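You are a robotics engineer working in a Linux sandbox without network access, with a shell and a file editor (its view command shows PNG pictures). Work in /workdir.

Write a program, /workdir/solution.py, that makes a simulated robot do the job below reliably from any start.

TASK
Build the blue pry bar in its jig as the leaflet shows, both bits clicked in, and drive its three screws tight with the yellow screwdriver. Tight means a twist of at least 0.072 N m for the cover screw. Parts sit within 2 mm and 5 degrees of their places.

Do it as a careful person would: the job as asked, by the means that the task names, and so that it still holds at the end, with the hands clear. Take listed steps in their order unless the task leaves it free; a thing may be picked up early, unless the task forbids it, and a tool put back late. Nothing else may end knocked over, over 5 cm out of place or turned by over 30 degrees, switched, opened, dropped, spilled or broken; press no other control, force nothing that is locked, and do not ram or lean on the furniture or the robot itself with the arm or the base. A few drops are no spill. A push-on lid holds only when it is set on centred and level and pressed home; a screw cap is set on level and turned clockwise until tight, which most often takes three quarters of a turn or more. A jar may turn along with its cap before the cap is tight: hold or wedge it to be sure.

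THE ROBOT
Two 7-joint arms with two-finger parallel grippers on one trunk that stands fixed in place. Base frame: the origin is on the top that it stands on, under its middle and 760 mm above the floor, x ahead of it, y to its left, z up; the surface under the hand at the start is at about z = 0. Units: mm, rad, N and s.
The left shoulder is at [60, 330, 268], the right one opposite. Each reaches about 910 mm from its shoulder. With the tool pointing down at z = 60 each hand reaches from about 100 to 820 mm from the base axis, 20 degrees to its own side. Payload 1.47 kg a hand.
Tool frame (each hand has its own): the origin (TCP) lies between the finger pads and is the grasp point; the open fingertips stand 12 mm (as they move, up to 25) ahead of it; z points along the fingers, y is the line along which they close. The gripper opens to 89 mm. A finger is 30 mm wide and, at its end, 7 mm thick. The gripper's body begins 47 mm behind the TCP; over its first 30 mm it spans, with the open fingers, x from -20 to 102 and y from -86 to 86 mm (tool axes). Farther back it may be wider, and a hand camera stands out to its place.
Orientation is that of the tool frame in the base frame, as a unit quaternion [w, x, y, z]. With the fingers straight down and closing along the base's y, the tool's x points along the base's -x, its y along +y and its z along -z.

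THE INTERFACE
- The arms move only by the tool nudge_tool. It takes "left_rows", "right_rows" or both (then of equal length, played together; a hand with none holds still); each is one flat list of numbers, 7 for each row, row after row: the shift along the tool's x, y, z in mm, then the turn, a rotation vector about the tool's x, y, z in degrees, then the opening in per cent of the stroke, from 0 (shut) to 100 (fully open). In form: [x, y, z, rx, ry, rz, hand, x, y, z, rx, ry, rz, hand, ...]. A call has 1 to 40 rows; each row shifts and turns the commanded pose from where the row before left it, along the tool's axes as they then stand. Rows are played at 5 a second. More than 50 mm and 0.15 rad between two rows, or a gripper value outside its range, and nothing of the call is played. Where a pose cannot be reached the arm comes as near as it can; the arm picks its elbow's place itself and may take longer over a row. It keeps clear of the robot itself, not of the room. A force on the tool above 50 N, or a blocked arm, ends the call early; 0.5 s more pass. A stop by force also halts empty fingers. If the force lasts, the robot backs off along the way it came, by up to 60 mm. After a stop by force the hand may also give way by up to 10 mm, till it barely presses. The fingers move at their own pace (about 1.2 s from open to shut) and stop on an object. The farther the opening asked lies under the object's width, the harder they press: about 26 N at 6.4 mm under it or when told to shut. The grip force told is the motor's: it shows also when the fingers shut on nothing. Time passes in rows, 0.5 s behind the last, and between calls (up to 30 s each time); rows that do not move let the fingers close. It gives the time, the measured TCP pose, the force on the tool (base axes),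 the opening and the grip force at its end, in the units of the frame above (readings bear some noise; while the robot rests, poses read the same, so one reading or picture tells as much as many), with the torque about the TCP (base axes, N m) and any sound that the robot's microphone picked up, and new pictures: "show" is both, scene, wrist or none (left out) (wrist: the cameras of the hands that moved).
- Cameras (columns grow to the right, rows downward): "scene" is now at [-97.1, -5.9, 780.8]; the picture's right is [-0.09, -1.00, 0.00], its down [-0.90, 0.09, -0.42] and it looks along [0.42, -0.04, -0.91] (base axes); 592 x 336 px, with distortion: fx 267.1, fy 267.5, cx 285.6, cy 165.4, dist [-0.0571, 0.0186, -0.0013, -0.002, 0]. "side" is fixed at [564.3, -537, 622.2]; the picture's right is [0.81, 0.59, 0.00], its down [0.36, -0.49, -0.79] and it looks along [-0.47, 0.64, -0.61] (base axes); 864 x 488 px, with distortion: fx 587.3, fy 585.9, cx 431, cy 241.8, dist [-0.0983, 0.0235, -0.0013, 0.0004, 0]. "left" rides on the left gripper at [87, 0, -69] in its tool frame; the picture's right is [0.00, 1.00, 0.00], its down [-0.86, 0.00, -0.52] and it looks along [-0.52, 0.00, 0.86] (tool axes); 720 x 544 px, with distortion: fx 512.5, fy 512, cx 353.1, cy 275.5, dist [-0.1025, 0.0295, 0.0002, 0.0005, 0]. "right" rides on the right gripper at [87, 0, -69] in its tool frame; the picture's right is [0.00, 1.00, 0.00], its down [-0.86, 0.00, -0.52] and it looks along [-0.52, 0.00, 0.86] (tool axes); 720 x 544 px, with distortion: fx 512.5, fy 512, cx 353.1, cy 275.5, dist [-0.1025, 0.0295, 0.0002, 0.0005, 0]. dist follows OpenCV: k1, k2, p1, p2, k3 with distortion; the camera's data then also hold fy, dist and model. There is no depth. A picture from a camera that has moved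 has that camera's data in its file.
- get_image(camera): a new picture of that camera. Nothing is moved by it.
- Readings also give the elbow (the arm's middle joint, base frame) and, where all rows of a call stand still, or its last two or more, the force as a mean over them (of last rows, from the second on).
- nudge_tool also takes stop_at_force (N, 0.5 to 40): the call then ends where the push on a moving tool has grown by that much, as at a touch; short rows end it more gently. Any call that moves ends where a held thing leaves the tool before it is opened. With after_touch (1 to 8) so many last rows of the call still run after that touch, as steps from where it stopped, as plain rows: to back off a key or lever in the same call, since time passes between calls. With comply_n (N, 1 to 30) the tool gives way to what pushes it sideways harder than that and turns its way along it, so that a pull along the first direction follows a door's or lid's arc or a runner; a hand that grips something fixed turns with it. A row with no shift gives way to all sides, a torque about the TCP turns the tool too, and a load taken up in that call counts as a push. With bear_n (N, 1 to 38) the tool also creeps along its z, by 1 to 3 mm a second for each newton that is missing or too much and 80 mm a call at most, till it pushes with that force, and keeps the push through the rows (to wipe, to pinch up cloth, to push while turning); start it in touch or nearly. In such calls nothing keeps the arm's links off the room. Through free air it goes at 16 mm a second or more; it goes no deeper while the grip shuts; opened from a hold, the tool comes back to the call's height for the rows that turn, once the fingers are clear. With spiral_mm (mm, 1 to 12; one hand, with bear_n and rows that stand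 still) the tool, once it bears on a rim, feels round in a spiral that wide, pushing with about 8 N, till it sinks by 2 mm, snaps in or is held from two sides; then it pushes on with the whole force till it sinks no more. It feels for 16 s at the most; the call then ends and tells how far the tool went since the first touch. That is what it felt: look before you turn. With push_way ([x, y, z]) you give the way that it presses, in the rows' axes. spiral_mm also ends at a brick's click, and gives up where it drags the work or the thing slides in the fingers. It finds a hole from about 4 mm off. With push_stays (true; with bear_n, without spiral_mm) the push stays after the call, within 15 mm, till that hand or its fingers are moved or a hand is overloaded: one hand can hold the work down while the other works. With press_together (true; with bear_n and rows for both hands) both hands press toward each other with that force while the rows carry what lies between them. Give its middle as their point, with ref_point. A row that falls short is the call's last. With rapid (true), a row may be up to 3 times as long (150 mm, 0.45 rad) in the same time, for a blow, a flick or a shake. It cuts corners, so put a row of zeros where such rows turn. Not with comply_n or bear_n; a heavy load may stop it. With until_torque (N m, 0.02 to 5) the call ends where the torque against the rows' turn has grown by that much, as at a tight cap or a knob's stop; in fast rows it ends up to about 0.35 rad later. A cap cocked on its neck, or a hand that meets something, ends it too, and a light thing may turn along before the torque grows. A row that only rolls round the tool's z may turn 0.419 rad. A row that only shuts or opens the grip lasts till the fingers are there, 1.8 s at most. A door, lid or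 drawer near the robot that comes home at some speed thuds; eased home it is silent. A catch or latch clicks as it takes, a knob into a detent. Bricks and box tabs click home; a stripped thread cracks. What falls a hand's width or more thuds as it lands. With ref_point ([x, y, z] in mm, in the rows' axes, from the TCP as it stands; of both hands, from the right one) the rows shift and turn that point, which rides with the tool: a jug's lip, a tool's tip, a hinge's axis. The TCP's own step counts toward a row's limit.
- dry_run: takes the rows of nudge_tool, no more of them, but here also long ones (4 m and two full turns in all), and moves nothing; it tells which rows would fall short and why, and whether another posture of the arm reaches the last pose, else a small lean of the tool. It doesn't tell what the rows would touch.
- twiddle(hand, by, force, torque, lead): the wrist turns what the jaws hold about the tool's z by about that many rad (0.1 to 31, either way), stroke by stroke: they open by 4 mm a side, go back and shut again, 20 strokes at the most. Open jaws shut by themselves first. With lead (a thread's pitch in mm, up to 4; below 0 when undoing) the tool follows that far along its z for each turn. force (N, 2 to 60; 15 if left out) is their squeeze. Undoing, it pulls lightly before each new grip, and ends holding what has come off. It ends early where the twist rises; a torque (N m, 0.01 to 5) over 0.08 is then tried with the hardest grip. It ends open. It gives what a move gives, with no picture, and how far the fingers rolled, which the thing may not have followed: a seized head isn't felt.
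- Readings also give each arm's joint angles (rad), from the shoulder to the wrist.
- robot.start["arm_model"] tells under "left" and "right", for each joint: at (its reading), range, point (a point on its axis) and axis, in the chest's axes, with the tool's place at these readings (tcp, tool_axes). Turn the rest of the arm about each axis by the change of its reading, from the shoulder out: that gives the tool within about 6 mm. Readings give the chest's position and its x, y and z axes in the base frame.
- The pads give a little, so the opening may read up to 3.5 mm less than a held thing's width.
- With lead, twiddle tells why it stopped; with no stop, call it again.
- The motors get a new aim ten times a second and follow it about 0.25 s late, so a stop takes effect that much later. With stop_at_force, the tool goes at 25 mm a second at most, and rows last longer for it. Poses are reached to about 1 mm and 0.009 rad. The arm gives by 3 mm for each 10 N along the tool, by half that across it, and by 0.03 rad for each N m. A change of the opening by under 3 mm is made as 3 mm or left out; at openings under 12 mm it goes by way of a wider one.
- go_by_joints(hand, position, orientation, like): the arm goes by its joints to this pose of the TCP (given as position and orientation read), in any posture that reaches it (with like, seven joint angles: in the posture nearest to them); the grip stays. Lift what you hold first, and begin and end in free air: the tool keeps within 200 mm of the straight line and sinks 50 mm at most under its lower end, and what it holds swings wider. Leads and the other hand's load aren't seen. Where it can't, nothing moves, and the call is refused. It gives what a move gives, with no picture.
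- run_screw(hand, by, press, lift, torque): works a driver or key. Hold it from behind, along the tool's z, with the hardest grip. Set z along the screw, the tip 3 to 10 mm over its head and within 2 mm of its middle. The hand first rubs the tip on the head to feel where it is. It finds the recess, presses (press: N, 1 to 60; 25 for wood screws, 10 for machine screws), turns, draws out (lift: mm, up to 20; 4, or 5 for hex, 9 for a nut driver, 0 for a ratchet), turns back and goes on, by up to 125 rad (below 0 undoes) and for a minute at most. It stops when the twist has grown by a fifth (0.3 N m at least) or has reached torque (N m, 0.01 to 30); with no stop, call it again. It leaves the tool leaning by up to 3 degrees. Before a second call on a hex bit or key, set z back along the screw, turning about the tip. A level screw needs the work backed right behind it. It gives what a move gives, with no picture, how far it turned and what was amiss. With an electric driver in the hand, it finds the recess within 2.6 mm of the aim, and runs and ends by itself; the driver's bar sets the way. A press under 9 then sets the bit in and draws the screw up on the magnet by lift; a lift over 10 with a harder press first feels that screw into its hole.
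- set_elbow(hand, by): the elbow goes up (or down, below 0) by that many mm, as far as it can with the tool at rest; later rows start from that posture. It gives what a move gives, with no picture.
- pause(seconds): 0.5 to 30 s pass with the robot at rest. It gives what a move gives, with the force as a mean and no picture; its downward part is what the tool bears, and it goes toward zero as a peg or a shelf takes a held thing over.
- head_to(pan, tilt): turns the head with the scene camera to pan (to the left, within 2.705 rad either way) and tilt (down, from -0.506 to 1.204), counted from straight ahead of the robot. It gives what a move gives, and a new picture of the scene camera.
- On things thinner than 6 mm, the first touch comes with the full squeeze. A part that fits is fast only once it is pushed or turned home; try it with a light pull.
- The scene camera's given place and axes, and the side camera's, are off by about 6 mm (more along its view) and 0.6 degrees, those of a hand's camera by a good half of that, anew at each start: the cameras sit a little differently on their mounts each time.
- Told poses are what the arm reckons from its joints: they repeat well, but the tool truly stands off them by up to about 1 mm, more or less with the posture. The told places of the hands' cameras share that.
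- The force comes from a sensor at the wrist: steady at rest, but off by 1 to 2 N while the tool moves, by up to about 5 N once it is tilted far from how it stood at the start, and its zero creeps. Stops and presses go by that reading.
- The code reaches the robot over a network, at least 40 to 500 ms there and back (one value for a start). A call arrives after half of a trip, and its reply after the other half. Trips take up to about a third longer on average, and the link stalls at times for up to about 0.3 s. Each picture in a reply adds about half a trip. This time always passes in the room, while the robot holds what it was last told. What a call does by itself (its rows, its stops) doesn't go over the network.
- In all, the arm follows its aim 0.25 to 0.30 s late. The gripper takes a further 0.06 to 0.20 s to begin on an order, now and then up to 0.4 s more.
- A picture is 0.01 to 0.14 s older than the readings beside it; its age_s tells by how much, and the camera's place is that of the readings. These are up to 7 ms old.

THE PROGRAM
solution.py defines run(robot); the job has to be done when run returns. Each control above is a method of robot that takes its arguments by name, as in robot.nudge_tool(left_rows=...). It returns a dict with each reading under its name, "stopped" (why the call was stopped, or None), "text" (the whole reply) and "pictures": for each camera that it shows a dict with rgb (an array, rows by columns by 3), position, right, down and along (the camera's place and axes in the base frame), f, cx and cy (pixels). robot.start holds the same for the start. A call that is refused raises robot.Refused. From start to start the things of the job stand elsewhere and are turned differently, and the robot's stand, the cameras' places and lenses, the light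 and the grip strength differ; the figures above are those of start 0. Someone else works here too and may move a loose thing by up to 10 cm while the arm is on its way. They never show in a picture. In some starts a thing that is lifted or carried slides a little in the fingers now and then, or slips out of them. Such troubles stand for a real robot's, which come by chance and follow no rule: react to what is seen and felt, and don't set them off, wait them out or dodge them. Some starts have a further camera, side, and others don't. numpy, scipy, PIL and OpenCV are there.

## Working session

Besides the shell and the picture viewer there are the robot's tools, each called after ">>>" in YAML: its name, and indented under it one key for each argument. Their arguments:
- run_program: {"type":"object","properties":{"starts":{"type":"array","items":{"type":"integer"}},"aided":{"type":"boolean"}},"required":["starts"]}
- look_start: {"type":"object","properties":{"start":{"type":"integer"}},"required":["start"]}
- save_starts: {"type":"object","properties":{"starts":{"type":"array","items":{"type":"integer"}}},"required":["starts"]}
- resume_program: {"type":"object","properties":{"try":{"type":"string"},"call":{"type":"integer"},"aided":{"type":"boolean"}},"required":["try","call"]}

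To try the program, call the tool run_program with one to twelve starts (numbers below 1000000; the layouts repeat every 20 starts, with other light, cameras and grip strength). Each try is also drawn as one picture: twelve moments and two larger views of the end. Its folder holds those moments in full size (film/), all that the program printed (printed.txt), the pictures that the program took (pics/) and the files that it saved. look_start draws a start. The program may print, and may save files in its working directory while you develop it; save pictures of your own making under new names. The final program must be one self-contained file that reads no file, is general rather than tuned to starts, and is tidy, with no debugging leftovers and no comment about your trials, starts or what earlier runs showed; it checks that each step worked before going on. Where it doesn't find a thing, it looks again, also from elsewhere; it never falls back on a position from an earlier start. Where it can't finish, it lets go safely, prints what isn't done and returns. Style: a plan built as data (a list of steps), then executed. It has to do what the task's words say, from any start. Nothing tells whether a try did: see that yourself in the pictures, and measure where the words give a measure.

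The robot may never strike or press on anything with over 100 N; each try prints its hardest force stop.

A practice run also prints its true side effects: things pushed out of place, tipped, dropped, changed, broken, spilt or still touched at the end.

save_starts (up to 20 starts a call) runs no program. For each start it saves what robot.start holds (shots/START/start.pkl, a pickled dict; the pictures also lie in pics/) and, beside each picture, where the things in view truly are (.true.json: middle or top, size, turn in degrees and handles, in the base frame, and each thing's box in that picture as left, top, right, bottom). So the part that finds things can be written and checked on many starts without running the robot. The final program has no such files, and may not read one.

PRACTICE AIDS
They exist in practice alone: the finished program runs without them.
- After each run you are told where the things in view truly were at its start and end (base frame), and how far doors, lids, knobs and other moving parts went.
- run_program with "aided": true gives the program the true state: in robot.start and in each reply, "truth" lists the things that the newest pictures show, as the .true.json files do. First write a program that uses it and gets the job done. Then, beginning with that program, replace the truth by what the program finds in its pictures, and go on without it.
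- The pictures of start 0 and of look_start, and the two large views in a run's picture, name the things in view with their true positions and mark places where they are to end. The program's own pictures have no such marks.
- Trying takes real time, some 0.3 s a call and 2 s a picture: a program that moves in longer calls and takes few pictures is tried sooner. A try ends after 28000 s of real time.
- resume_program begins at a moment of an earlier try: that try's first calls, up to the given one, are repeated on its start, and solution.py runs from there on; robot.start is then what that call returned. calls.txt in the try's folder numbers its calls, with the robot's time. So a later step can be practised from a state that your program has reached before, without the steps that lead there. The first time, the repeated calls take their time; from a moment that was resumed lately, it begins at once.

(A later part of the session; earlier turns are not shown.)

```bash
cd /workdir; cat dev/m_grasp.py
```

```text
# ---------------------------------------------------------------- gripping a thing that lies anyhow

Grip = namedtuple('Grip', 'thing tool width margin bite usual grounded')
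FINGER_RIM = np.array([(x, 0, 0) for x in steps(15, 1.5)] + [(x, 0, z) for x in (-15, 15) for z in np.arange(-30, 0, 1.5)])


def squared(shape, T, y):
    """The pose of a round thing, turned about its axis till its y is nearest to this direction."""
    axis, y = shape.middle[:3, 0], y @ T[:3, :3]
    return T @ pose(R=turn(shape.round * axis * bearing((y[1], np.cross((0, 1, 0), y) @ axis))))


@lru_cache
def hand_points(width, margin):
    """Points that the hand takes up as it shuts on this width, from so much wider; the origin is at the fingertips."""
    xs = np.linspace(-1, 1, 13) * (14 + margin / 3)
    profile = [(y, z) for z, thick in ((0, 7), (-8, 13.5), (-20, 13.5), (-36, 30)) for y in np.linspace(-1, thick + margin / 1.5, 8)]
    return np.array([(x, side * (width / 2 + y), z) for x in xs for y, z in profile for side in (-1, 1)]
                    + [(x, y, -66) for x in range(-20, 105, 10) for y in range(-85, 86, 10)])


def between_pads(shape, T):
    """For the thing at T in the fingertips' frame: how deep the pads take it, and its least and greatest y there."""
    points = carry(T, shape.points)
    x, y, z = points[(abs(points[:, 0]) < 15) & ((points[:, 2] < 0) | (not shape.round))].T
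    if not len(x):
        return -np.inf, 0, 0
    deep = np.minimum(14.5 - abs(x), -1.5 - z)
    return min(deep[abs(y - side) < .25].max() for side in (y.min(), y.max())), y.min(), y.max()


def fingertip_poses(shape, T, part):
    """Where the fingertips might go, as (the thing's pose, theirs, whether the part is usually held so)."""
    M = T @ shape.middle
    yaws = bearing(M[:3, 0]) + np.arange(0, 360, 90 if abs(M[2, 0]) < .8 else 30)
    step = max(1, shape.length / 25)
    for yaw in yaws:
        S = squared(shape, T, pointing_down(yaw + 180)[:, 1])
        for lean, roll in [(-15, 0), (0, 0), (20, 0), (40, 0)] + [(0, -15), (0, 15)] * (part is None):
            for x in steps(15 + shape.length / 3, step):
                F = pose(M[:3, 3], pointing_down(yaw, lean) @ rot('x', roll)) @ pose((x, 0, 0))
                points = carry(inv(F) @ T, shape.points)
                zs = points[abs(points[:, 0]) < 15, 2]
                for z in {min(zs.min() + 7, zs.max() + 2), zs.max() + 2} if len(zs) else ():
                    yield S, F @ pose((0, 0, z)), False
        if part and S[2, 2] > .75 and (part.kind == 'screw' or yaw == yaws[0]):
            for x in np.arange(*part.span, step):
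                for flip in (0, 180):
                    yield S, S @ pose((x, 0, part.hold[1]), pointing_down(flip)), True


def grips(shape, T, part, ground):
    """Each way to grip the thing at T with the hand clear of the ground."""
    over = ground.clearance(carry(T, shape.points))
    T = raised(T, -over * (abs(over) < 1.5))
    for S, F, usual in fingertip_poses(shape, T, part):
        bite, low, high = between_pads(shape, inv(F) @ T)
        if bite < .3 or high - low > 62:
            continue
        F = F @ pose((0, (low + high) / 2, 0))
        for margin in (12, 6):
            back = np.r_[0:5:.5, 5:12, 12:30:3]
            blocked = ground.clearance(carry(F, hand_points(round(high - low), margin)) - back[:, None, None] * F[:3, 2]) < 0
            if blocked[-1]:
                continue
            back = back[back > back[blocked].max(initial=-1)][0]
            bite, first, last = between_pads(shape, raised(inv(F) @ T, back))
            if bite > .3 and last - first > high - low - 5:
                tool = F @ pose((0, 0, -max(0, back - 1) - finger_reach(last - first)))
                yield Grip(S, tool, last - first, margin, bite, usual, back > 0 and bite < 3)


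def second_grasp(part, held, width):
    """The usual grasp, moved clear of the fingers that have the part on its side or upside down; else None."""
    screw = part.kind == 'screw'
    if 'bit' in part.kind or angle(held[:3, 2], -UP) < (65 if screw else 100):
        return None
    x, _, z = carry(inv(held), FINGER_RIM + finger_reach(width) * UP).T
    xs, depth = np.arange(*part.span), part.hold[1] - 1.5 * screw
    clear = np.hypot((abs(x - xs[:, None]) - 15).clip(0), (depth - z).clip(0)).min(1) > (1.3 if screw else 4)
    if clear.any():
        return pose((min(xs[clear], key=lambda x: abs(x - part.hold[0])), 0, depth + finger_reach(part.width)), FLIP)


def strokes(shape, T, ground):
    """Each way for the shut fingers to push the thing toward open ground, as (worth, the tool's first pose, the push)."""
    points = carry(T, shape.points[:200])
    patch = offsets((21, 3), (21, 3), None, None, None, None)[:, :3] + points.mean(0)
    for way, length, (yaw, deep, wide) in product(range(0, 360, 15), (15, 30), ((0, 15, 7), (90, 7, 15))):
        frame, R = flat(*points.mean(0)[:2], 0, way), pointing_down(way + yaw)
        shifts = np.outer(np.linspace(0, length, 10), frame[:3, 0])[:, None]
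        struck = (ground.clearance((points + shifts)[..., None, :]) < -2).any(0).mean()
        heights = ground.heights[tuple(ground.cells(patch + shifts[-1]))]
        crowded = (heights > heights[len(patch) // 2] + 2).mean()
        x, y, z = carry(inv(frame), points).T
        for side in steps(shape.length / 2 + 8, 2 + shape.length / 12):
            ahead = abs(y - side) < wide - 2
            if ahead.any():
                start = carry(frame, (x[ahead].min() - deep - 3, side, 0))
                floor = .8 - ground.clearance(start + hand_points(0, 3) @ R.T + shifts).min()
                catch = z[ahead & (x < x[ahead].min() + 5)].max() - floor
                if catch > 1.8:
                    worth = 2 * min(catch, 5) + 5 * ahead.mean() - 20 * struck - 30 * crowded
                    yield worth, pose(start + (floor + finger_reach(0)) * UP, R), shifts[-1, 0]
```

```bash
cd /workdir; sed -n 1,420p dev/m_job.py
```

```text
# ---------------------------------------------------------------- the job

class Part:
    """How a part is handled.

    seat: its pose in the bar's frame; onto: the parts that it is lined up with; hold: where along it and how high
    the fingertips go; span: where along it they may go; width: what they grip; drop: how far over its seat it is
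    let go; lead: how far over its seat it may first touch; rests: the heights at which a small part lies on the
    bench, on the board or in its holder.
    """

    def __init__(self, kind, seat, onto, hold, span, width, drop, lead, rests=()):
        self.kind, self.shape, self.seat, self.onto = kind, SHAPES[kind], seat, onto
        self.hold, self.span, self.width, self.drop, self.lead, self.rests = hold, span, width, drop, lead, rests

    def grasp(self, yaw):
        return pose((self.hold[0], 0, self.hold[1] + finger_reach(self.width)), pointing_down(yaw))


PLATES = ('back plate', 'core', 'cover plate')
BIT = ((-3, -3.8), (-9, 4), 7.3, .8, 1.5, (3.2, 11.2, 19.2))
SCREW = ((0, 10.5), (-9, 10), 8.8)
PARTS = {
    'back plate': Part('back plate', flat(0, 0, 0), (), (0, -3), (-20, 29), 22, 0., 7.5),
    'core': Part('core', flat(0, 0, 4), PLATES[:1], (8, -2), (-20, 29), 22, 2., 11.3),
    'red bit': Part('red bit', flat(POCKETS[0], 0, 13), ('core',), *BIT),
    'green bit': Part('green bit', flat(POCKETS[1], 0, 13, 180), ('core',), *BIT),
    'cover plate': Part('cover plate', flat(0, 0, 10), PLATES[:2], (0, -2.3), (-20, 29), 22, 2.3, 5.3),
    'clip': Part('clip', flat(PINS[0], 0, 13), PLATES, (14, .8), (6, 37), 11.6, 0., 2.6, (0, 8, 16)),
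    'rear screw': Part('screw', flat(SCREW_HOLES[0], 0, 5), ('cover plate', 'clip'), *SCREW, 1.5, 9.5, (0, 10)),
    'middle screw': Part('screw', flat(SCREW_HOLES[1], 0, 5), PLATES[1:], *SCREW, 1., 8, (0, 10)),
    'front screw': Part('screw', flat(SCREW_HOLES[2], 0, 5), PLATES[1:], *SCREW, 1., 8, (0, 10)),
}
BAR = pose((-13.4, 0, 22))
CLICK_DEPTH, BIT_AIM, TUBE_WIDTH = 4.6, -.25, 8.
PECKS = [(0, 0), (0, 0), (1.1, 0), (-1.1, 0), (0, 1), (0, -1), (2.2, 0), (-2.2, 0)]
BENCH = (60, 420, -560, 380)
STATIONS = [(-45, 325), (45, 330), (128, 450)]
LEVELS = {'jig': [0], 'screwdriver': [15.5], 'screw': [16, 25]}
CARRY, TRAVEL, HIGH = 82., 105., 390.
DRIVER_GRASPS = {'left': pose((84, 0, 14), pointing_down(0)), 'right': pose((42, 0, 14), pointing_down(0)),
                 'butt': pose((30, 0, 0), rot('y', 90) @ rot('z', 180))}
DRIVER_WIDTH, DRIVER_HEIGHT = 31., 240.
MEETING = np.array([270., 0., 190.])
TWIST = .12


def at_height(T, z):
    return raised(T, z - T[2, 3])


def levelled(T):
    return flat(*T[:3, 3], bearing(T[:3, 0]))


def around(T, reach):
    return (T[0, 3] - reach, T[0, 3] + reach, T[1, 3] - reach, T[1, 3] + reach)


def from_jig(jig, points):
    """How far these points lie from the jig's foot, seen from above."""
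    return norm((abs(carry(inv(jig), points)[..., :2]) - (110, 33)).clip(0))


def driver_outline(T):
    """Points along the lying screwdriver, and the room that it and the fingers at its neck need there."""
    return [(carry(T, (x, 0, 0)), 22 if x < 65 else 34 if x < 105 else 9) for x in range(0, 205, 10)]


def kind_of(name):
    return PARTS[name].kind if name in PARTS else name


def need(condition, trouble):
    if not condition:
        raise Trouble(trouble)


class Job:
    def __init__(self, robot):
        self.left, self.right = Hand(robot, 'left'), Hand(robot, 'right')
        self.robot, self.hand = robot, None
        self.surveyed, self.surveys, self.emptied = [], 0, {}
        self.jig, self.built, self.slid = None, {}, np.zeros(3)
        self.tried, self.missed, self.turned = [], [], {}
        self.driver_home = self.driver_rest = None
        self.board, self.earlier, self.doubts, self.fumbles = None, [], Counter(), 0

    # ---- hands

    def free_hands(self):
        return [hand for hand in (self.left, self.right) if not hand.load]

    def other(self, hand):
        return self.left if hand is self.right else self.right

    def swing_by(self, hand, stations):
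        """Rises and swings round the shoulder, elbow up."""
        if hand.aim[2, 3] < HIGH - 90:
            inward = unit((hand.shoulder - hand.aim[:3, 3]) * (1, 1, 0)) * max(0, hand.radius(hand.aim[:3, 3]) - 540)
            hand.go(hand.eased(at_height(hand.aim, max(hand.aim[2, 3], CARRY))),
                    *(hand.eased(at_height(pose(inward) @ hand.aim, z)) for z in (210, HIGH - 60) if z > hand.aim[2, 3]))
        for way, radius in stations:
            hand.swing_to(hand.station(way, radius, HIGH))

    def park(self, hand):
        """Takes the hand out of the other's way; with the screwdriver in it, it stays low over the bench."""
        if hand is self.hand:
            self.hand = None
        if hand.load and not hand.parked:
            hand.go(at_height(hand.aim, DRIVER_HEIGHT), hand.station(30, 310, DRIVER_HEIGHT), step=30)
        elif not hand.parked:
            way = hand.side * bearing(hand.aim[:3, 3] - hand.shoulder)
            self.swing_by(hand, [s for s in STATIONS if s[0] > way - 30])
        hand.parked = True

    def use(self, hand):
        """Parks the other hand and brings this one over the bench."""
        self.park(self.other(hand))
        if hand is not self.hand:
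            if not hand.load:
                self.swing_by(hand, STATIONS[hand.parked::-1])
            self.hand, hand.parked = hand, False

    def clearing(self, T, height):
        """The least height, from this one up, at which what the hand holds passes the leaflet on its way over T."""
        hand = self.hand
        way = hand.path(at_height(hand.aim, height), at_height(T, height)) if hand.load else []
        spare = [hand.before_leaflet(carry(P @ hand.held, SHAPES[kind_of(hand.load)].corners)) for P in way]
        return height + max(0, 6 - min(spare, default=np.inf)) / LEAFLET_SLOPE

    def travel(self, T, height=TRAVEL):
        """Poses that lead to T over everything on the bench."""
        hand, height = self.hand, self.clearing(T, height)
        way = [at_height(P, max(P[2, 3], height)) for P in (hand.aim, T)]
        if hand.room(*hand.path(*way)) < min(-2, hand.room(hand.aim, T) - 2):
            way = map(hand.eased, (way[0], *hand.path(*way)))
        return *way, T

    def beside(self, T, by):
        """T shifted along the line of its fingers, to the side where the arm has more room."""
        return self.hand.eased(max((T @ pose((0, y, 0)) for y in (-by, by)), key=self.hand.room))

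    # ---- looking

    def survey(self, places=None):
        """Pictures of the whole bench, from these places or from other ones each time."""
        hand = self.hand
        x, y = [(290, -40), (290, -40), (260, 10), (305, -10), (270, -65)][self.surveys % 5]
        self.surveys += 1
        hand.opening = 0 if hand.load else STROKE
        places = places or [pose((x, y + dy * hand.side, 320), pointing_down(180, 25)) for dy in (225, 40, -145)]
        if hand.aim[2, 3] < DRIVER_HEIGHT:
            hand.go(hand.eased(at_height(hand.aim, DRIVER_HEIGHT if hand.load else 200)))
        hand.swing_to(places[0])
        self.surveyed, self.emptied = [hand.look(T) for T in places], {}
        for view in self.surveyed if hand.load else ():
            view.blinds.append((SHAPES[hand.load], view.tool @ hand.held))
        return self.surveyed

    def check_camera(self, name):
        """Measures how the hand's camera is mounted and how it shows colours."""
        hand = getattr(self, name)
        self.use(hand)
        views = self.survey()
        mount, share = calibrate(views)
        dbg('calibrated', hand.name, share, inv(MOUNT) @ mount)
        need(share > .4, f'the {name} camera does not show its fingers')
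        hand.mount, hand.tint = mount, tint_of(views)
        hand.glare = np.mean([view.rgb.min(2) > 250 for view in views])
        for view in views:
            view.camera, view.tint = view.tool @ hand.mount, hand.tint
        self.left.leaflet = self.right.leaflet = find_leaflet(views)
        dbg('leaflet', hand.leaflet, 'glare', hand.glare)

    def note_bench(self):
        """Keeps pictures of the bench, against which a thing shows once it has fallen."""
        self.use(self.right)
        self.surveys = 1
        self.earlier.append(self.survey())

    def overview(self):
        self.use(self.hand or self.right)
        return self.surveyed or self.survey()

    def assembly(self, with_jig=True):
        """All that is in the jig, as one shape in the jig's frame."""
        shape = Shape()
        shape.spots = SHAPES['jig'].spots
        if with_jig:
            shape.add(SHAPES['jig'], np.eye(4))
        for name, T in self.built.items():
            shape.add(PARTS[name].shape, T)
            if name in ('core', 'cover plate'):
                shape.spots = [(colour, carry(T, spots)) for colour, spots in SHAPES[name].spots] + shape.spots[-1:]
        return shape

    def sighted(self, kind, views, area=BENCH):
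        """Where a loose thing of this kind may be, as (score, pose); what several pictures show comes first."""
        levels = LEVELS.get(kind, [6, 18, 34])
        area = (area[0], min(area[1], self.right.leaflet + (30 if kind == 'screwdriver' else -5)), *area[2:])
        if kind == 'screw':
            found = [find_heads(view, area, levels) for view in views]
        else:
            shape = self.assembly() if kind == 'jig' else SHAPES[kind]
            found = [find_shape(view, shape, area, levels) for view in views]
        placed = [T for name, seat in self.built.items() if PARTS[name].kind == kind
                  for T in (self.jig @ seat, self.emptied.get(name, self.jig @ seat))]
        ranked = [(score + sum(max([s * np.exp(-(norm((U - T)[:3, 3]) / 7) ** 2) for s, U in others], default=0)
                               for others in found), T)
                  for score, T in sum(found, []) if all(apart(T, P) > 14 for P in placed)]
        return distinct(sorted(((score / 2, T) for score, T in ranked), key=lambda f: -f[0]), 6, 14)

    def sight(self, kind):
        """As sighted, in the survey; where that shows nothing clearly, the other hand looks as well."""
        found = self.sighted(kind, self.overview())
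        if not found or found[0][0] < .5:
            self.use(self.other(self.hand))
            found = sorted(found + self.sighted(kind, self.survey()), key=lambda f: -f[0])
        dbg(kind, 'survey', *sum(found[:4], ()))
        need(found and found[0][0] > (.35 if kind == 'screwdriver' else .2), f'the {kind} is not in sight')
        return found

    def find_jig(self):
        views = self.overview()
        found = self.sighted('jig', views)
        if self.jig is not None:
            stayed = [settle(view, self.assembly(), self.jig) for view in views]
            found = sorted(found + [(min(3 * score, max(score, .55)), T) for score, T in stayed], key=lambda f: -f[0])
        dbg('jig', *sum(found[:2], ()))
        need(found and found[0][0] > .5, 'the jig is not in sight')
        self.jig = at_height(levelled(found[0][1]), 0)

    def see_jig(self, views, others=()):
        """Measures the jig again near its last place."""
        whole = self.assembly()
        T = views[-1].search(whole, self.jig, offsets((5, .7), (5, .7), None, None, None, (2, .5)), 2, others)[0]
        T, share = refine(views, whole, at_height(levelled(T), 0), (3, 3, 1.5, .2, .2, 2), others)
        dbg('  jig', share, T)
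        need(share > .35, 'the jig is not where it was')
        self.jig = T

    # ---- making room

    def seat(self, name):
        """Where the part is to go, by the parts that it is lined up with."""
        part = PARTS[name]
        seats = [self.built[n] @ inv(PARTS[n].seat) @ part.seat for n in part.onto] or [BAR @ part.seat]
        return self.jig @ flat(*np.mean(seats, 0)[:2, 3], (BAR @ part.seat)[2, 3], bearing(np.mean(seats, 0)[:3, 0]))

    def ways(self, name, T, jig, step=90):
        """Each way to take the part at T and set it in: (mm to spare, hand, its pose, the grasp in its frame)."""
        part = PARTS[name]
        sources = [flat(*T[:3, 3], yaw) for yaw in range(0, 360, step)] if part.kind == 'screw' else [levelled(T)]
        return [(hand.room(S @ grasp, jig @ BAR @ part.seat @ grasp), hand, S, grasp)
                for hand in (self.left, self.right) for S in sources for grasp in map(part.grasp, (0, 180))]

    def obstacles(self, with_driver):
        """Points on the bench that the jig must keep away from, and by how much."""
        views = self.overview()
        things = [(p, 8) for p in carry(find_board(views, BENCH)[1], SHAPES['board'].edges[:, :3])]
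        things += [(T[:3, 3], 22) for score, T in self.sighted('screw', views) if score > .6]
        things += [((self.right.leaflet, y, 0), 25) for y in range(BENCH[2], BENCH[3], 10)]
        for _, T in self.sighted('screwdriver', views)[:with_driver]:
            things += driver_outline(T)
        points, margins = map(np.array, zip(*things))
        clear = from_jig(self.jig, points) > 0
        return points[clear], margins[clear]

    def free_shift(self, spare, obstacles):
        """The shortest slide of the jig that leaves the arms some room and brings it no nearer to anything."""
        points, margins = obstacles
        least = np.minimum(margins, from_jig(self.jig, points) - 2)
        for wanted, shift in product((12, 5), sorted(offsets((120, 4), (120, 4), None, None, None, None)[:, :3], key=norm)):
            if all((from_jig(pose(t * shift) @ self.jig, points) >= least).all() for t in (1, .75, .5, .25)):
                if spare(pose(shift) @ self.jig, wanted):
                    return shift

    def make_room(self, name=None, T=None):
        """Slides the jig, if need be, to where the parts, and the one at T as it lies, can be brought over their seats."""
        at_source = name and max(hand.room(S @ grasp) for _, hand, S, grasp in self.ways(name, T, self.jig))

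        def spare(jig, margin):
            holes = carry(jig @ BAR, [(x, 0, 0) for x in SCREW_HOLES])
            nearest = min(norm((holes - centre)[:, :2]).min() - radius for centre, radius in
                          ((self.right.shoulder, 165), (self.left.shoulder, 220), (np.zeros(3), 135)))
            return (nearest > margin
                    and all(max(way[0] for way in self.ways(other, jig @ BAR @ part.seat, jig, 360)) > margin / 2
                            for other, part in PARTS.items() if other not in self.built)
                    and (not name or max(way[0] for way in self.ways(name, T, jig)) > min(margin / 2, at_source - 1)))

        for _ in range(4):
            if spare(self.jig, -1):
                return
            obstacles = self.obstacles(True)
            shift = self.free_shift(spare, obstacles)
            dbg('shift', shift)
            if shift is None:
                need(self.free_shift(spare, self.obstacles(False)) is not None, 'there is no room to work at the jig')
                self.set_driver_aside()
            else:
                self.slide_jig(shift, obstacles[0])
        raise Trouble('the jig does not come to where there is room')

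    def slide_jig(self, shift, points):
        """Grips the jig across its foot and slides it along the bench."""
        def merit(way):
            hand, x, lean, grasp = way
            ends = [T @ grasp for T in (self.jig, pose(shift) @ self.jig)]
            beside = np.vstack([carry(T, [(dx, y, 18) for dx in (-12, 12) for y in (-48, 48)]) for T in ends])
            clear = norm(beside[:, None, :2] - points[:, :2]).min()
            return min(hand.room(*ends), 20) + min(clear, 25) - .1 * abs(x) - .2 * lean + 10 * (hand is self.right)

        hand, _, _, grasp = max(((hand, x, lean, pose((x, 0, 5 + .26 * lean), pointing_down(yaw, lean)) @ pose((0, 0, -finger_reach(66))))
                                 for hand in self.free_hands() for x in (-92, -50, 0, 50, 92)
                                 for lean in (0, 20) for yaw in (0, 180)), key=merit)
        self.use(hand)
        dbg('slide', hand.name, grasp, hand.room(self.jig @ grasp))
        hand.opening = STROKE
        self.see_jig([hand.look(*self.travel(raised(self.jig @ grasp, 70)))])
        goal = levelled(self.jig) @ grasp
        hand.opening = 80
        hand.go(raised(goal, 25))
        need(hand.feel(goal, 5, 2) < 3, 'a finger met something beside the jig')
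        unloaded = hand.force[2]
        hand.grip(0)
        need(abs(hand.gap - 65) < 4, 'the fingers missed the jig')
        start = hand.at
        for rise in (3.5, 1.5, 1.5, 1.5):
            hand.go(raised(hand.aim, rise), step=1.8)
            dbg('  lifted', unloaded - hand.force[2], (hand.at - start)[2, 3])
            if unloaded - hand.force[2] > 8 or (hand.at - start)[2, 3] > 1.5:
                break
        for _ in range(4):
            before, rest = hand.at, (shift - (hand.at - start)[:3, 3]) * (1, 1, 0)
            hand.feel(pose(rest) @ hand.aim, 25, 2.5)
            dbg('  slid', rest, (hand.at - start)[:3, 3], hand.force, hand.gap, bool(hand.reply['stopped']))
            if apart(hand.at, pose(shift) @ start) < 4 or apart(hand.at, before) < 1.5:
                break
        hand.go(pose(((hand.at - hand.aim)[:3, 3]) * (1, 1, 0)) @ at_height(hand.aim, start[2, 3] + .5), step=1.8)
        moved_by = (hand.at - start)[:3, 3] * (1, 1, 0)
        self.jig, self.slid = pose(moved_by) @ self.jig, self.slid + moved_by
        hand.grip(80)
        hand.go(raised(hand.aim, 25), step=8)
        hand.opening = STROKE
        self.see_jig([hand.look(raised(hand.aim, 45))])

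    def slide_jig_back(self):
        """Undoes the jig's slide where that was long or took it to the screwdriver's place."""
        for _ in range(3):
            in_the_way = self.driver_home is not None and any(from_jig(self.jig, p) < room - 4
                                                              for p, room in driver_outline(self.driver_home))
            if norm(self.slid) < (12 if in_the_way else 35):
                return
            self.slide_jig(-self.slid, self.obstacles(not self.right.load)[0])
        raise Trouble('the jig does not slide')

    # ---- parts

    def stands_free(self, name, T):
        """Whether the part at T is a screw outside the board's tubes."""
        return PARTS[name].kind == 'screw' and norm((carry(self.board, TUBES) - T[:3, 3])[:, :2]).min() > 10

    def choose(self, name, T):
        """The way to handle the part that has room, sees the bar, clears what is near and has not failed yet."""
        part, ground = PARTS[name], self.stands_free(name, T) and self.ground()

        def merit(way):
            room, hand, S, grasp = way
            inward = -(part.seat @ grasp)[0, 0] * part.seat[0, 3] / 10
            tips = carry(S @ grasp, [(x, y, 25) for x in (-15, 15) for y in (-17, 17)])
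            twist = abs(hand.twist(self.seat(name) @ grasp))
            blocked = sum(ground.clearance(carry(S @ grasp, hand_points(round(part.width), margin) + 25 * UP)) < 0
                          for margin in (0, 4, 8, 12, 16, 20)) if ground else 0
            return (min(room, 25) + 4 * min(room, 0) + 8 * (hand is self.hand) + inward + 2 * min(from_jig(self.jig, tips).min(), 6)
                    - twist / 20 - 5 * blocked - 60 * hand.glare - 9 * self.failures(name, hand, S @ grasp))

        _, hand, S, grasp = max(self.ways(name, T, self.jig, 15 if ground else 90), key=merit)
        self.use(hand)
        return S, grasp

    def likeliest(self, kind, found):
        """The best of these (score, pose), counting less what has led to nothing; it is noted as such until it is confirmed."""
        T = max(found, key=lambda f: f[0] * .5 ** sum(k == kind and apart(U, f[1]) < 12 for k, U in self.missed))[1]
        self.missed.append((kind, T))
        return T

    def failures(self, name, hand, G):
        return sum(n == name and h is hand and apart(G, U) < 25 and angle(U[:3, 0], G[:3, 0]) < 15 for n, h, U in self.tried)

    def locate(self, name):
        """Finds the part and looks at it closely from two sides; gives its pose and the grasp in its frame."""
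        part = PARTS[name]
        round_ = part.kind == 'screw'
        T = self.likeliest(part.kind, self.sight(part.kind))
        if round_:
            self.board = find_board(self.overview(), BENCH)[1]
        for _ in range(3):
            self.make_room(name, T)
            aimed, grasp = self.choose(name, T)
            hand = self.hand
            dbg('  hand', hand.name, heading((aimed @ grasp)[:3, :3]), hand.room(aimed @ grasp, self.seat(name) @ grasp))
            hand.opening = STROKE
            over = at_height(aimed @ grasp @ pose((10 if part.width > 20 else -30, 0, 0)), TRAVEL)
            first = hand.look(*self.travel(self.beside(over, 40)))
            found = self.sighted(part.kind, [first], around(T, 110 if part.width > 20 else 60))
            dbg('  first', *sum(found[:2], ()))
            need(found and found[0][0] > .3, f'the {name} is not where it was')
            T = max(found, key=lambda f: f[0] * (1.5 if round_ and apart(f[1], aimed) < 16 else 1))[1]
            T = pose(T[:3, 3], aimed[:3, :3]) if round_ else T
            if apart(T, aimed) < 20 and angle(T[:3, 0], aimed[:3, 0]) < 20:
                break
        self.tried.append((name, hand, T @ grasp))
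        hand.opening = part.width + 20
        second = hand.look(raised(levelled(T) @ grasp, 35))
        sight = unit(first.camera[:3, 3] - T[:3, 3])
        shape = SHAPES['head'] if round_ else part.shape
        sigma = (3, 3, 3, .01, .01, .01) if round_ else (3, 3, 3, 1, 3 if part.width > 20 else .01, 3)
```

```bash
cd /workdir; sed -n 420,800p dev/m_job.py
```

```text
        sigma = (3, 3, 3, .01, .01, .01) if round_ else (3, 3, 3, 1, 3 if part.width > 20 else .01, 3)
        T, share = max((refine([first, second], shape, pose(sight * d) @ T, sigma) for d in steps(20, 2)), key=lambda t: t[1])
        dbg('  second', share, T)
        need(share > .35, f'the {name} is not where it was')
        self.missed.pop()
        rest = min((0, 8) if self.stands_free(name, T) else part.rests, key=lambda z: abs(z - T[2, 3]), default=np.inf)
        if abs(rest - T[2, 3]) < 3.2:
            sight = second.camera[:3, 3] - T[:3, 3]
            T = refine([first, second], shape, pose(sight * (rest - T[2, 3]) / sight[2]) @ T, (3, 3, .25, *sigma[3:]))[0]
            dbg('  rests', T)
        return (levelled(T) if angle(T[:3, 2], UP) < 2.5 else T), grasp

    def pick_up(self, name, T, goal, width, margin, grounded=False):
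        """Comes down over the thing at T, grips it and lifts it a little. A screw's tube is wider than its head.

        For a grounded grip, the fingertips bear lightly on what the thing lies on.
        """
        hand = self.hand
        hand.opening = width + margin
        hand.go(goal @ pose((0, 0, -16)))
        short = hand.feel(goal @ pose((0, 0, 1.5 * grounded)), 4) - 1.5 * grounded
        need(short < 3.5, f'a finger met something at the {name}')
        if grounded:
            hand.play([hand.at @ pose((0, 0, 1.8))] * 2, False)
        held = inv(hand.at) @ T
        hand.grip(0)
        if width == SCREW[2] and hand.gap > width + .25:
            hand.grip(width + margin)
            hand.go(raised(hand.aim, 1.2))
            held = inv(hand.at) @ T
            hand.grip(0)
        dbg('  gripped', short, hand.gap, hand.force, hand.at)
        leeway = max(2.2, width / (8 if name in PARTS else 4))
        need(abs(hand.gap - width) < leeway and abs(hand.gap - TUBE_WIDTH) > .45, f'the fingers missed the {name}')
        held[1, 3] = (inv(goal) @ T)[1, 3]
        hand.load, hand.held, hand.source = name, held, T
        self.left.snapped = self.right.snapped = False
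        hand.go(raised(hand.aim, 15), step=5)

    def see_held(self, view):
        """Measures how the part sits in the fingers; a bit is hidden by them, and is centred later."""
        hand, part = self.hand, PARTS[self.hand.load]
        need(abs(hand.gap - part.width) < 2.2, f'the {hand.load} has left the fingers')
        if 'bit' in part.kind:
            return
        sigma = (3, .5, .5, .5, 1, 1) if part.width > 20 else (3, .5, .3, .5, .5, .01 if part.kind == 'screw' else 1)
        slides = offsets((8, .3), (.6, .3), None, None, (6, 1.5) if part.width > 20 else None, None)
        fits = []
        for sunk in (0, 2, 3, 4, 5, 6, 7)[:4 if part.kind == 'screw' else None]:
            start = view.search(part.shape, view.tool @ hand.held @ pose((0, 0, -sunk)), slides, 1)[0]
            T, share = refine([view], part.shape, start, sigma, reaches=(3, 2, 2))
            along = abs((inv(view.tool @ hand.held) @ T)[0, 3])
            fits.append((share - .08 * (sunk > 0) - .08 * max(0, along - 1), T))
        share, T = max(fits, key=lambda fit: fit[0])
        dbg('  held', share, inv(hand.held) @ inv(view.tool) @ T, hand.gap)
        need(share > .3, f'the {hand.load} has turned in the fingers')
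        hand.held = inv(view.tool) @ T

    def set_in(self, name):
        """Lowers the part into its seat; where it meets a rim, looks again and tries a little to the side."""
        part, hand = PARTS[name], self.hand
        drift, longer = np.zeros(3), 0
        hand.go(*self.travel(raised(self.seat(name) @ inv(hand.held), 30), CARRY), step=30)
        for x, y in PECKS:
            view = hand.look(raised(self.seat(name) @ inv(hand.held), part.lead + 16))
            self.see_held(view)
            self.see_jig([view], [(part.shape, view.tool @ hand.held)])
            goal = pose(-drift) @ self.seat(name) @ pose((x + BIT_AIM * ('bit' in name), y, 0)) @ inv(hand.held)
            hand.go(raised(goal, part.lead + 3))
            dbg('  hover off', inv(raised(goal, part.lead + 3)) @ hand.at)
            short = hand.feel(raised(goal, part.drop - .5), 3.5)
            dbg('  short', short, hand.force, hand.reply['stopped'], inv(goal) @ hand.at)
            if short < (4 if part.kind == 'screw' else 1.9):
                hand.let_go(8)
                hand.go(raised(hand.aim, 20), step=7)
                return
            drift = (hand.at - goal)[:3, 3] * (.8, .8, 0)
            early = (hand.at - goal)[2, 3] - part.lead
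            if part.width < 10 and -1 < longer + early < 3.5:
                hand.held, longer = hand.held @ pose((0, 0, -early)), longer + early
        raise Trouble(f'the {name} does not go into its seat')

    def grasp_at(self, name, T):
        """The part's grasp at T that has room and needs the least turn from where the hand is."""
        hand = self.hand
        return max((T @ PARTS[name].grasp(yaw) for yaw in (0, 180)), key=lambda G: hand.room(G) - angle(G[:3, 0], hand.aim[:3, 0]))

    def over(self, name):
        """A pose from which the hand's camera sees the part's seat well."""
        grasp = self.grasp_at(name, self.seat(name))
        return self.hand.eased(at_height(grasp @ pose((0 if PARTS[name].width > 20 else -25, 0, 0)), TRAVEL - 10))

    def inspect(self, name):
        """Two pictures of the part's seat, from the side and from above."""
        hand, over = self.hand, self.over(name)
        hand.opening = STROKE
        return [hand.look(*self.travel(self.beside(over, 45), CARRY)), hand.look(over)]

    def seated(self, name):
        """Looks whether the part sits where it should, and if so notes its place; a bit may have clicked in already."""
        part, views = PARTS[name], self.inspect(name)
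        self.see_jig(views, [(part.shape, self.seat(name))])
        seat, rest = self.seat(name), [(self.assembly(), self.jig)]
        sigma = (1.5, 1.5, 2, .01, .01, .01) if part.kind == 'screw' else (1.5, 1.5, 2, 1, 1, 2)
        sight = unit((views[1].camera - seat)[:3, 3])
        lifts = [d * UP for d in (0, 2, 4)] + [d * way for way in (UP, sight) for d in (3, 6, 9) if 'bit' not in name]
        fits = [refine(views, part.shape, pose(lift) @ seat, sigma, rest)[0] for lift in lifts]
        share, T = max(((shown(views[('bit' in name):], part.shape, T, rest), T) for T in fits), key=lambda fit: fit[0])
        off, colour = inv(seat) @ T, colour_score(views[1], part.shape, T)
        dbg('  placed', share, colour, off, inv(self.jig @ BAR @ part.seat) @ T)
        if (share > (.4 if part.kind == 'screw' else .3) and colour > .6 and norm(off[:2, 3]) < 1.9
                and abs(off[2, 3]) < (3.5 if part.width < 10 else 1.8) and norm(turn_of(off[:3, :3])) < 5):
            self.built[name] = at_height(levelled(inv(self.jig) @ T), (BAR @ part.seat)[2, 3])
        elif 'bit' in name and self.snapped():
            self.built[name] = inv(self.jig) @ seat
        return name in self.built

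    def fit(self, name):
        """Takes the part from where it lies ready or, after a mishap or two vain tries, from wherever it is.

        Where that search fails, a small part is looked for again as if it lay ready.
        """
        part = PARTS[name]
        self.doubts[name] += 1
        if self.doubts[name] < 3:
            T, grasp = self.locate(name)
            self.pick_up(name, T, raised(T @ grasp, 2.7 * (name == 'back plate' and abs(T[2, 3] - 16) > 1.5)), part.width, 10)
            self.emptied[name] = T
        else:
            self.use(max(self.ways(name, self.seat(name), self.jig), key=lambda w: min(w[0], 20) + 5 * (w[1] is self.hand))[1])
            if self.seated(name):
                return
            self.doubts[name] = 2 if name in PLATES else 1
            self.retrieve(name)
        self.doubts[name] = 2
        self.set_in(name)
        need(self.seated(name), f'the {name} is not in its seat')

    def snapped(self):
        return self.left.snapped or self.right.snapped

    def bit_offset(self, name):
        """How far the bit lies toward its tip from the middle of its pocket, by its band and the pocket's dots."""
        self.hand.opening = STROKE
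        view = self.hand.look(*self.travel(self.over(name), CARRY))
        self.see_jig([view])
        colour, seat = name.split()[0], self.seat(name)
        return (colour_middle(view, colour, seat @ pose((-3.05, 0, 3.2)), 6, (-1, 0, 1))
                - colour_middle(view, colour, seat @ pose((0, 0, -3)), 4.5, (-8.3, -7.6, -6.9, 6.9, 7.6, 8.3)))

    def shift_bit(self, name, by):
        """Takes the bit where it lies on its pocket and sets it down so much nearer its tip."""
        part, hand, seat = PARTS[name], self.hand, self.seat(name)
        goal = raised(self.grasp_at(name, seat), part.drop)
        hand.opening = part.width + 10
        hand.go(raised(goal, 25), raised(goal, 8))
        need(hand.feel(raised(goal, -1), 3.5) < 3.5, f'a finger met something at the {name}')
        hand.grip(0)
        dbg('  regrip', hand.gap, inv(goal) @ hand.at)
        if hand.gap > 3:
            hand.land(pose(by * seat[:3, 0]) @ hand.at, np.zeros(3), .3)
        dbg('  shifted', by, hand.gap, inv(goal) @ hand.at)
        hand.let_go(8)
        hand.go(raised(hand.aim, 20), step=7)

    def press_bit(self, name):
        """Presses on the bit with the shut fingertips, harder if it does not click."""
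        hand = self.hand
        top = self.seat(name) @ pose((-2, 0, 3.2 + finger_reach(0)))
        goal = pose(top[:3, 3], self.grasp_at(name, top)[:3, :3])
        hand.opening = 0
        hand.go(raised(goal, 25))
        hand.grip(0)
        hand.go(raised(goal, 4))
        for force in (15, 26):
            hand.feel(raised(goal, -CLICK_DEPTH - 2 - .4 * force), force)
            dbg('  press', hand.force, inv(goal) @ hand.at, bool(hand.reply['stopped']), self.snapped())
            if self.snapped():
                break
        hand.go(raised(goal, 25), step=8)

    def click(self, name):
        """Centres the bit on its pocket and presses it home."""
        for aim in (BIT_AIM, BIT_AIM - .3, BIT_AIM - .3):
            for _ in range(4):
                off = self.bit_offset(name) - aim
                dbg('  offset', off)
                if -.8 < off < .4 or self.snapped():
                    break
                self.shift_bit(name, -off)
            self.press_bit(name)
            if self.snapped():
                self.left.snapped = self.right.snapped = False
                self.built[name] = inv(self.jig) @ raised(self.seat(name), -CLICK_DEPTH)
                return
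        raise Trouble(f'the {name} does not click in')

    # ---- things that have fallen

    def neighbours(self, name, views, T):
        """The other loose things around T, as (shape, pose)."""
        kinds = {part.kind for other, part in PARTS.items() if other not in (name, *self.built)} | {'screwdriver'} - {name}
        reach = {kind: 90 + LOOSE[kind].length / 2 for kind in sorted(kinds)}
        ground = self.ground()
        return [(SHAPES[kind], raised(U, max(0, -ground.clearance(carry(U, SHAPES[kind].corners), ground.lowest)))) for kind in reach
                for score, U in self.sighted(kind, views, around(T, reach[kind]))[:3 if kind == 'screw' else 1] if score > .7]

    def ground(self, things=(), T=None):
        """The jig, the board and these things, less any at T."""
        taken = [carry(self.jig @ U, (0, 0, z)) for name, U in self.built.items() if 'screw' in name for z in (6, 12, 18)]
        return Ground([(self.assembly(), self.jig), (SHAPES['board'], self.board)]
                      + [(shape, U) for shape, U in things if norm((T - U)[:3, 3]) > 9], self.right.leaflet, taken)

    def fits_seat(self, name, hand, held):
        """The part's pose in this hand if the arm can bring it to its seat so, else None."""
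        turns = (0, 180) if PARTS[name].kind == 'screw' else (0,)
        held = max((held @ flat(0, 0, 0, a) for a in turns), key=lambda H: hand.room(self.seat(name) @ inv(H)))
        return held if hand.room(self.seat(name) @ inv(held)) > 0 else None

    def best_grip(self, name, T, ground, looked=None):
        """The surest grip that leads to the seat soonest, as (merit, hand, grip); looked is the tool's pose for the last picture."""
        part = PARTS.get(name)
        shape = LOOSE[kind_of(name)]
        ranked = []
        for grip in grips(shape, T, part, ground):
            held = inv(grip.tool) @ grip.thing
            off = abs((held @ shape.middle)[0, 3])
            worth = (3 * min(grip.bite, 2.5) + grip.margin / 2 - angle(grip.tool[:3, 2], -UP) / 10 - 6 * off / (20 + shape.length / 4)
                     + 12 * (grip.usual or part is not None and second_grasp(part, held, grip.width) is not None))
            hand_itself = carry(grip.tool, hand_points(round(grip.width), grip.margin) + finger_reach(grip.width) * UP)
            ranked.append((worth + 4 * min(self.right.before_leaflet(hand_itself), 0), grip, held))

        def merit(hand, worth, grip, held):
            room = hand.room(grip.tool, raised(grip.tool, 50))
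            seen = looked is not None and hand is self.hand and angle(looked[:3, 1], grip.tool[:3, 1]) < 25
            return (worth + min(room, 0) * 9 + min(room, 20) / 5 + (hand is self.hand) + 2 * seen - 7 * self.failures(name, hand, grip.tool)
                    - 10 * (grip.usual and self.fits_seat(name, hand, held) is None) - 30 * hand.glare
                    - 15 * (part is None and hand.radius(self.driver_rest[:3, 3]) > 700))

        best, hand, grip = max(((merit(hand, *way), hand, way[1]) for hand in self.free_hands() for way in ranked),
                               key=lambda m: m[0], default=(-np.inf, None, None))
        dbg('  grip', len(ranked), hand and hand.name, best, *(grip[1:] if grip else ()))
        return best, hand, grip

    def sweep(self, shape, T, ground):
        """Pushes the thing toward open ground with the shut fingers; gives the push, or None if there is no way."""
        hand = self.hand

        def merit(way):
            worth, start, push = way
            return (worth + 9 * min(hand.room(start, pose(push) @ start), 0) - angle(start[:3, 0], hand.aim[:3, 0]) / 60
                    - 5 * self.failures('sweep', hand, start))

        ways = [(worth, start @ flat(0, 0, 0, a), push) for worth, start, push in strokes(shape, T, ground) for a in (0, 180)]
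        worth, start, push = max(ways, key=merit, default=(0, None, None))
        dbg('  sweep', len(ways), worth, start, push)
        if start is None or hand.room(start) < -3:
            return None
        self.tried.append(('sweep', hand, start))
        hand.opening = 0
        hand.go(*self.travel(raised(start, 22), CARRY))
        hand.grip(0)
        if hand.feel(start, 3) < 2.5:
            hand.feel(pose(push) @ raised(hand.aim, .3), 8)
        push = (hand.at - start)[:3, 3] * (1, 1, 0)
        dbg('  swept', push, hand.at[2, 3] - start[2, 3], hand.force)
        hand.go(raised(hand.aim, 25), step=8)
        return push

    def look_closely(self, shape, T, yaw):
        """Three pictures of the thing at T, with the hand turned alike for all."""
        hand, small = self.hand, shape.length < 60
        over = pose((*carry(T, shape.middle[:3, 3])[:2], TRAVEL - 10 if small else 160), pointing_down(yaw))
        sides = [over @ pose((x, y, 0)) for x in ((-45, 0) if small else (10, 50)) for y in (-40, 40)]
        hand.opening = STROKE
        places = sorted(sides, key=lambda P: hand.room(P) < 5)[:2] + [over]
        return [hand.look(*self.travel(P, CARRY)) for P in places if hand.room(P) > -10]

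    def trace(self, name):
        """Finds the thing however it lies and brings a hand over it; gives the way to grip it."""
        kind = kind_of(name)
        shape = LOOSE[kind]
        self.use(self.right)
        before = self.earlier[0 if sum(k == 'fallen ' + kind for k, _ in self.missed) % 3 == 2 else -1]
        views, self.surveyed = self.survey([view.tool for view in before]), []
        self.board = find_board(views, BENCH)[1]
        for view, earlier in zip(views, before):
            favour_new(view, earlier, shape.spots[0][0])
        found = rummage(views, shape, (BENCH[0], self.right.leaflet - shape.from_leaflet, *BENCH[2:]), self.ground())
        found += [(score / 2, T) for score, T in self.sighted(kind, views)[:kind != 'screw'] if score > .7]
        dbg(kind, 'rummaged', *sum(found[:4], ()))
        T = self.likeliest('fallen ' + kind, found)
        things, looked, centred = self.neighbours(name, views, T), None, False
        for _ in range(8):
            ground = self.ground(things, T)
            merit, hand, grip = self.best_grip(name, T, ground, looked)
            push = self.sweep(shape, T, ground) if looked is not None and merit < 4 + 3 * self.fumbles else None
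            if push is not None:
                T, hand, yaw, self.fumbles = pose(.8 * push) @ T, self.hand, heading(self.hand.aim[:3, :3]), 0
            elif merit < -20:
                hand, yaw = max(product(self.free_hands(), range(0, 360, 45)),
                                key=lambda w: min(w[0].room(pose((*T[:2, 3], CARRY), pointing_down(w[1]))), 30)
                                - 30 * (looked is not None and angle(looked[:3, 1], pointing_down(w[1])[:, 1]) < 60))
            elif looked is not None and hand is self.hand and angle(looked[:3, 1], grip.tool[:3, 1]) < 25 and centred:
                return grip
            else:
                yaw = heading(grip.tool[:3, :3])
            self.use(hand)
            views = self.look_closely(shape, T, yaw)
            need(views, f'the {name} lies out of reach')
            looked = views[-1].tool
            self.board, self.jig = (adjusted(views, *thing) for thing in ((SHAPES['board'], self.board), (self.assembly(), self.jig)))
            found = rummage(views, shape, around(T @ shape.middle, shape.length / 2 + 12), self.ground(things, T))
            dbg('  close', *sum(found[:3], ()))
            score, centred, T = found[0][0], apart(found[0][1] @ shape.middle, T @ shape.middle) < 25, found[0][1]
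            if score < .2:
                self.doubts[name] = 1
                raise Trouble(f'the {name} is not in sight')
        raise Trouble(f'the {name} lies where the fingers cannot take it')

    def put_aside(self):
        """Lays the part that the working hand holds on the board, as nearly level as the hand can tilt it."""
        hand = self.hand
        shape = LOOSE[kind_of(hand.load)]
        along = (hand.held @ shape.middle)[:3, 0]
        up = unit(np.cross(along, np.cross((.02, 0, -1), along))) if shape.round else hand.held[:3, 2]
        tilted = pose(R=FLIP @ turn(unit(np.cross(up, -UP)) * min(angle(up, -UP), 24 + 12 * max(0, up[0]))))
        M = tilted @ hand.held @ shape.middle
        y, rest = (-21, 16) if hand.load in PLATES else (-4, 8)
        z = max(rest - carry(tilted @ hand.held, shape.points)[:, 2].min(),
                8 - carry(tilted, fingers(hand.gap + 8).corners)[:, 2].min())
        goals = [levelled(at_height(self.board, 0)) @ flat(-6, y, z, a - bearing(M[:3, 0])) @ pose(M[:3, 3] * (-1, -1, 0)) @ tilted
                 for a in (0, 180)]
        self.lay_down(max(goals, key=hand.room) @ hand.held)

    def pick_fallen(self, name):
        """Picks the thing up however it lies; gives the grip."""
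        grip = self.trace(name)
        hand = self.hand
        self.tried.append((name, hand, grip.tool))
        self.fumbles += 1
        hand.opening = grip.width + grip.margin
        hand.go(*self.travel(grip.tool @ pose((0, 0, -45)), CARRY))
        try:
            self.pick_up(name, grip.thing, grip.tool, grip.width, grip.margin, grip.grounded)
        finally:
            hand.source = None
        self.fumbles = 0
        self.missed.pop()
        return grip

    def retrieve(self, name):
        """Gets a part that lies anyhow into a hand as its seat needs it, by way of the other hand or of the board."""
        part = PARTS[name]
        for _ in range(4):
            grip = self.pick_fallen(name)
            grasp = second_grasp(part, self.hand.held, grip.width)
            if grasp is not None:
                def room(G):
                    fits = self.fits_seat(name, self.other(self.hand), inv(G)) is not None
                    return min(self.meeting(self.hand, G)[0], 10) + 10 * fits
                self.hand_over(max((grasp @ flat(0, 0, 0, a) for a in (0, 180)), key=room), part.width, 8)
            held = self.fits_seat(name, self.hand, self.hand.held) if grip.usual or grasp is not None else None
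            if held is not None:
                self.hand.held = held
                return
            self.put_aside()
        raise Trouble(f'the {name} does not come to lie the right way')

    # ---- handing over

    def meeting(self, giver, grasp):
        """The giver's pose at which both hands lean toward the thing, each from its own side."""
        K = giver.held @ grasp
        spread = angle(K[:3, 2], UP)
        poses = [pose(R=pointing_down(yaw * giver.side, -spread / 2) @ rot('z', -side))
                 for yaw in (80, 90, 100) for side in ([bearing(K[:3, 2])] if spread < 165 else (0, 180))]
        poses = [pose(MEETING - carry(G, K[:3, 3] / 2)) @ G for G in poses]
        return max(((min(giver.room(G), self.other(giver).room(G @ K)), G) for G in poses), key=lambda m: m[0])

    def hand_over(self, grasp, width=DRIVER_WIDTH, margin=28):
```

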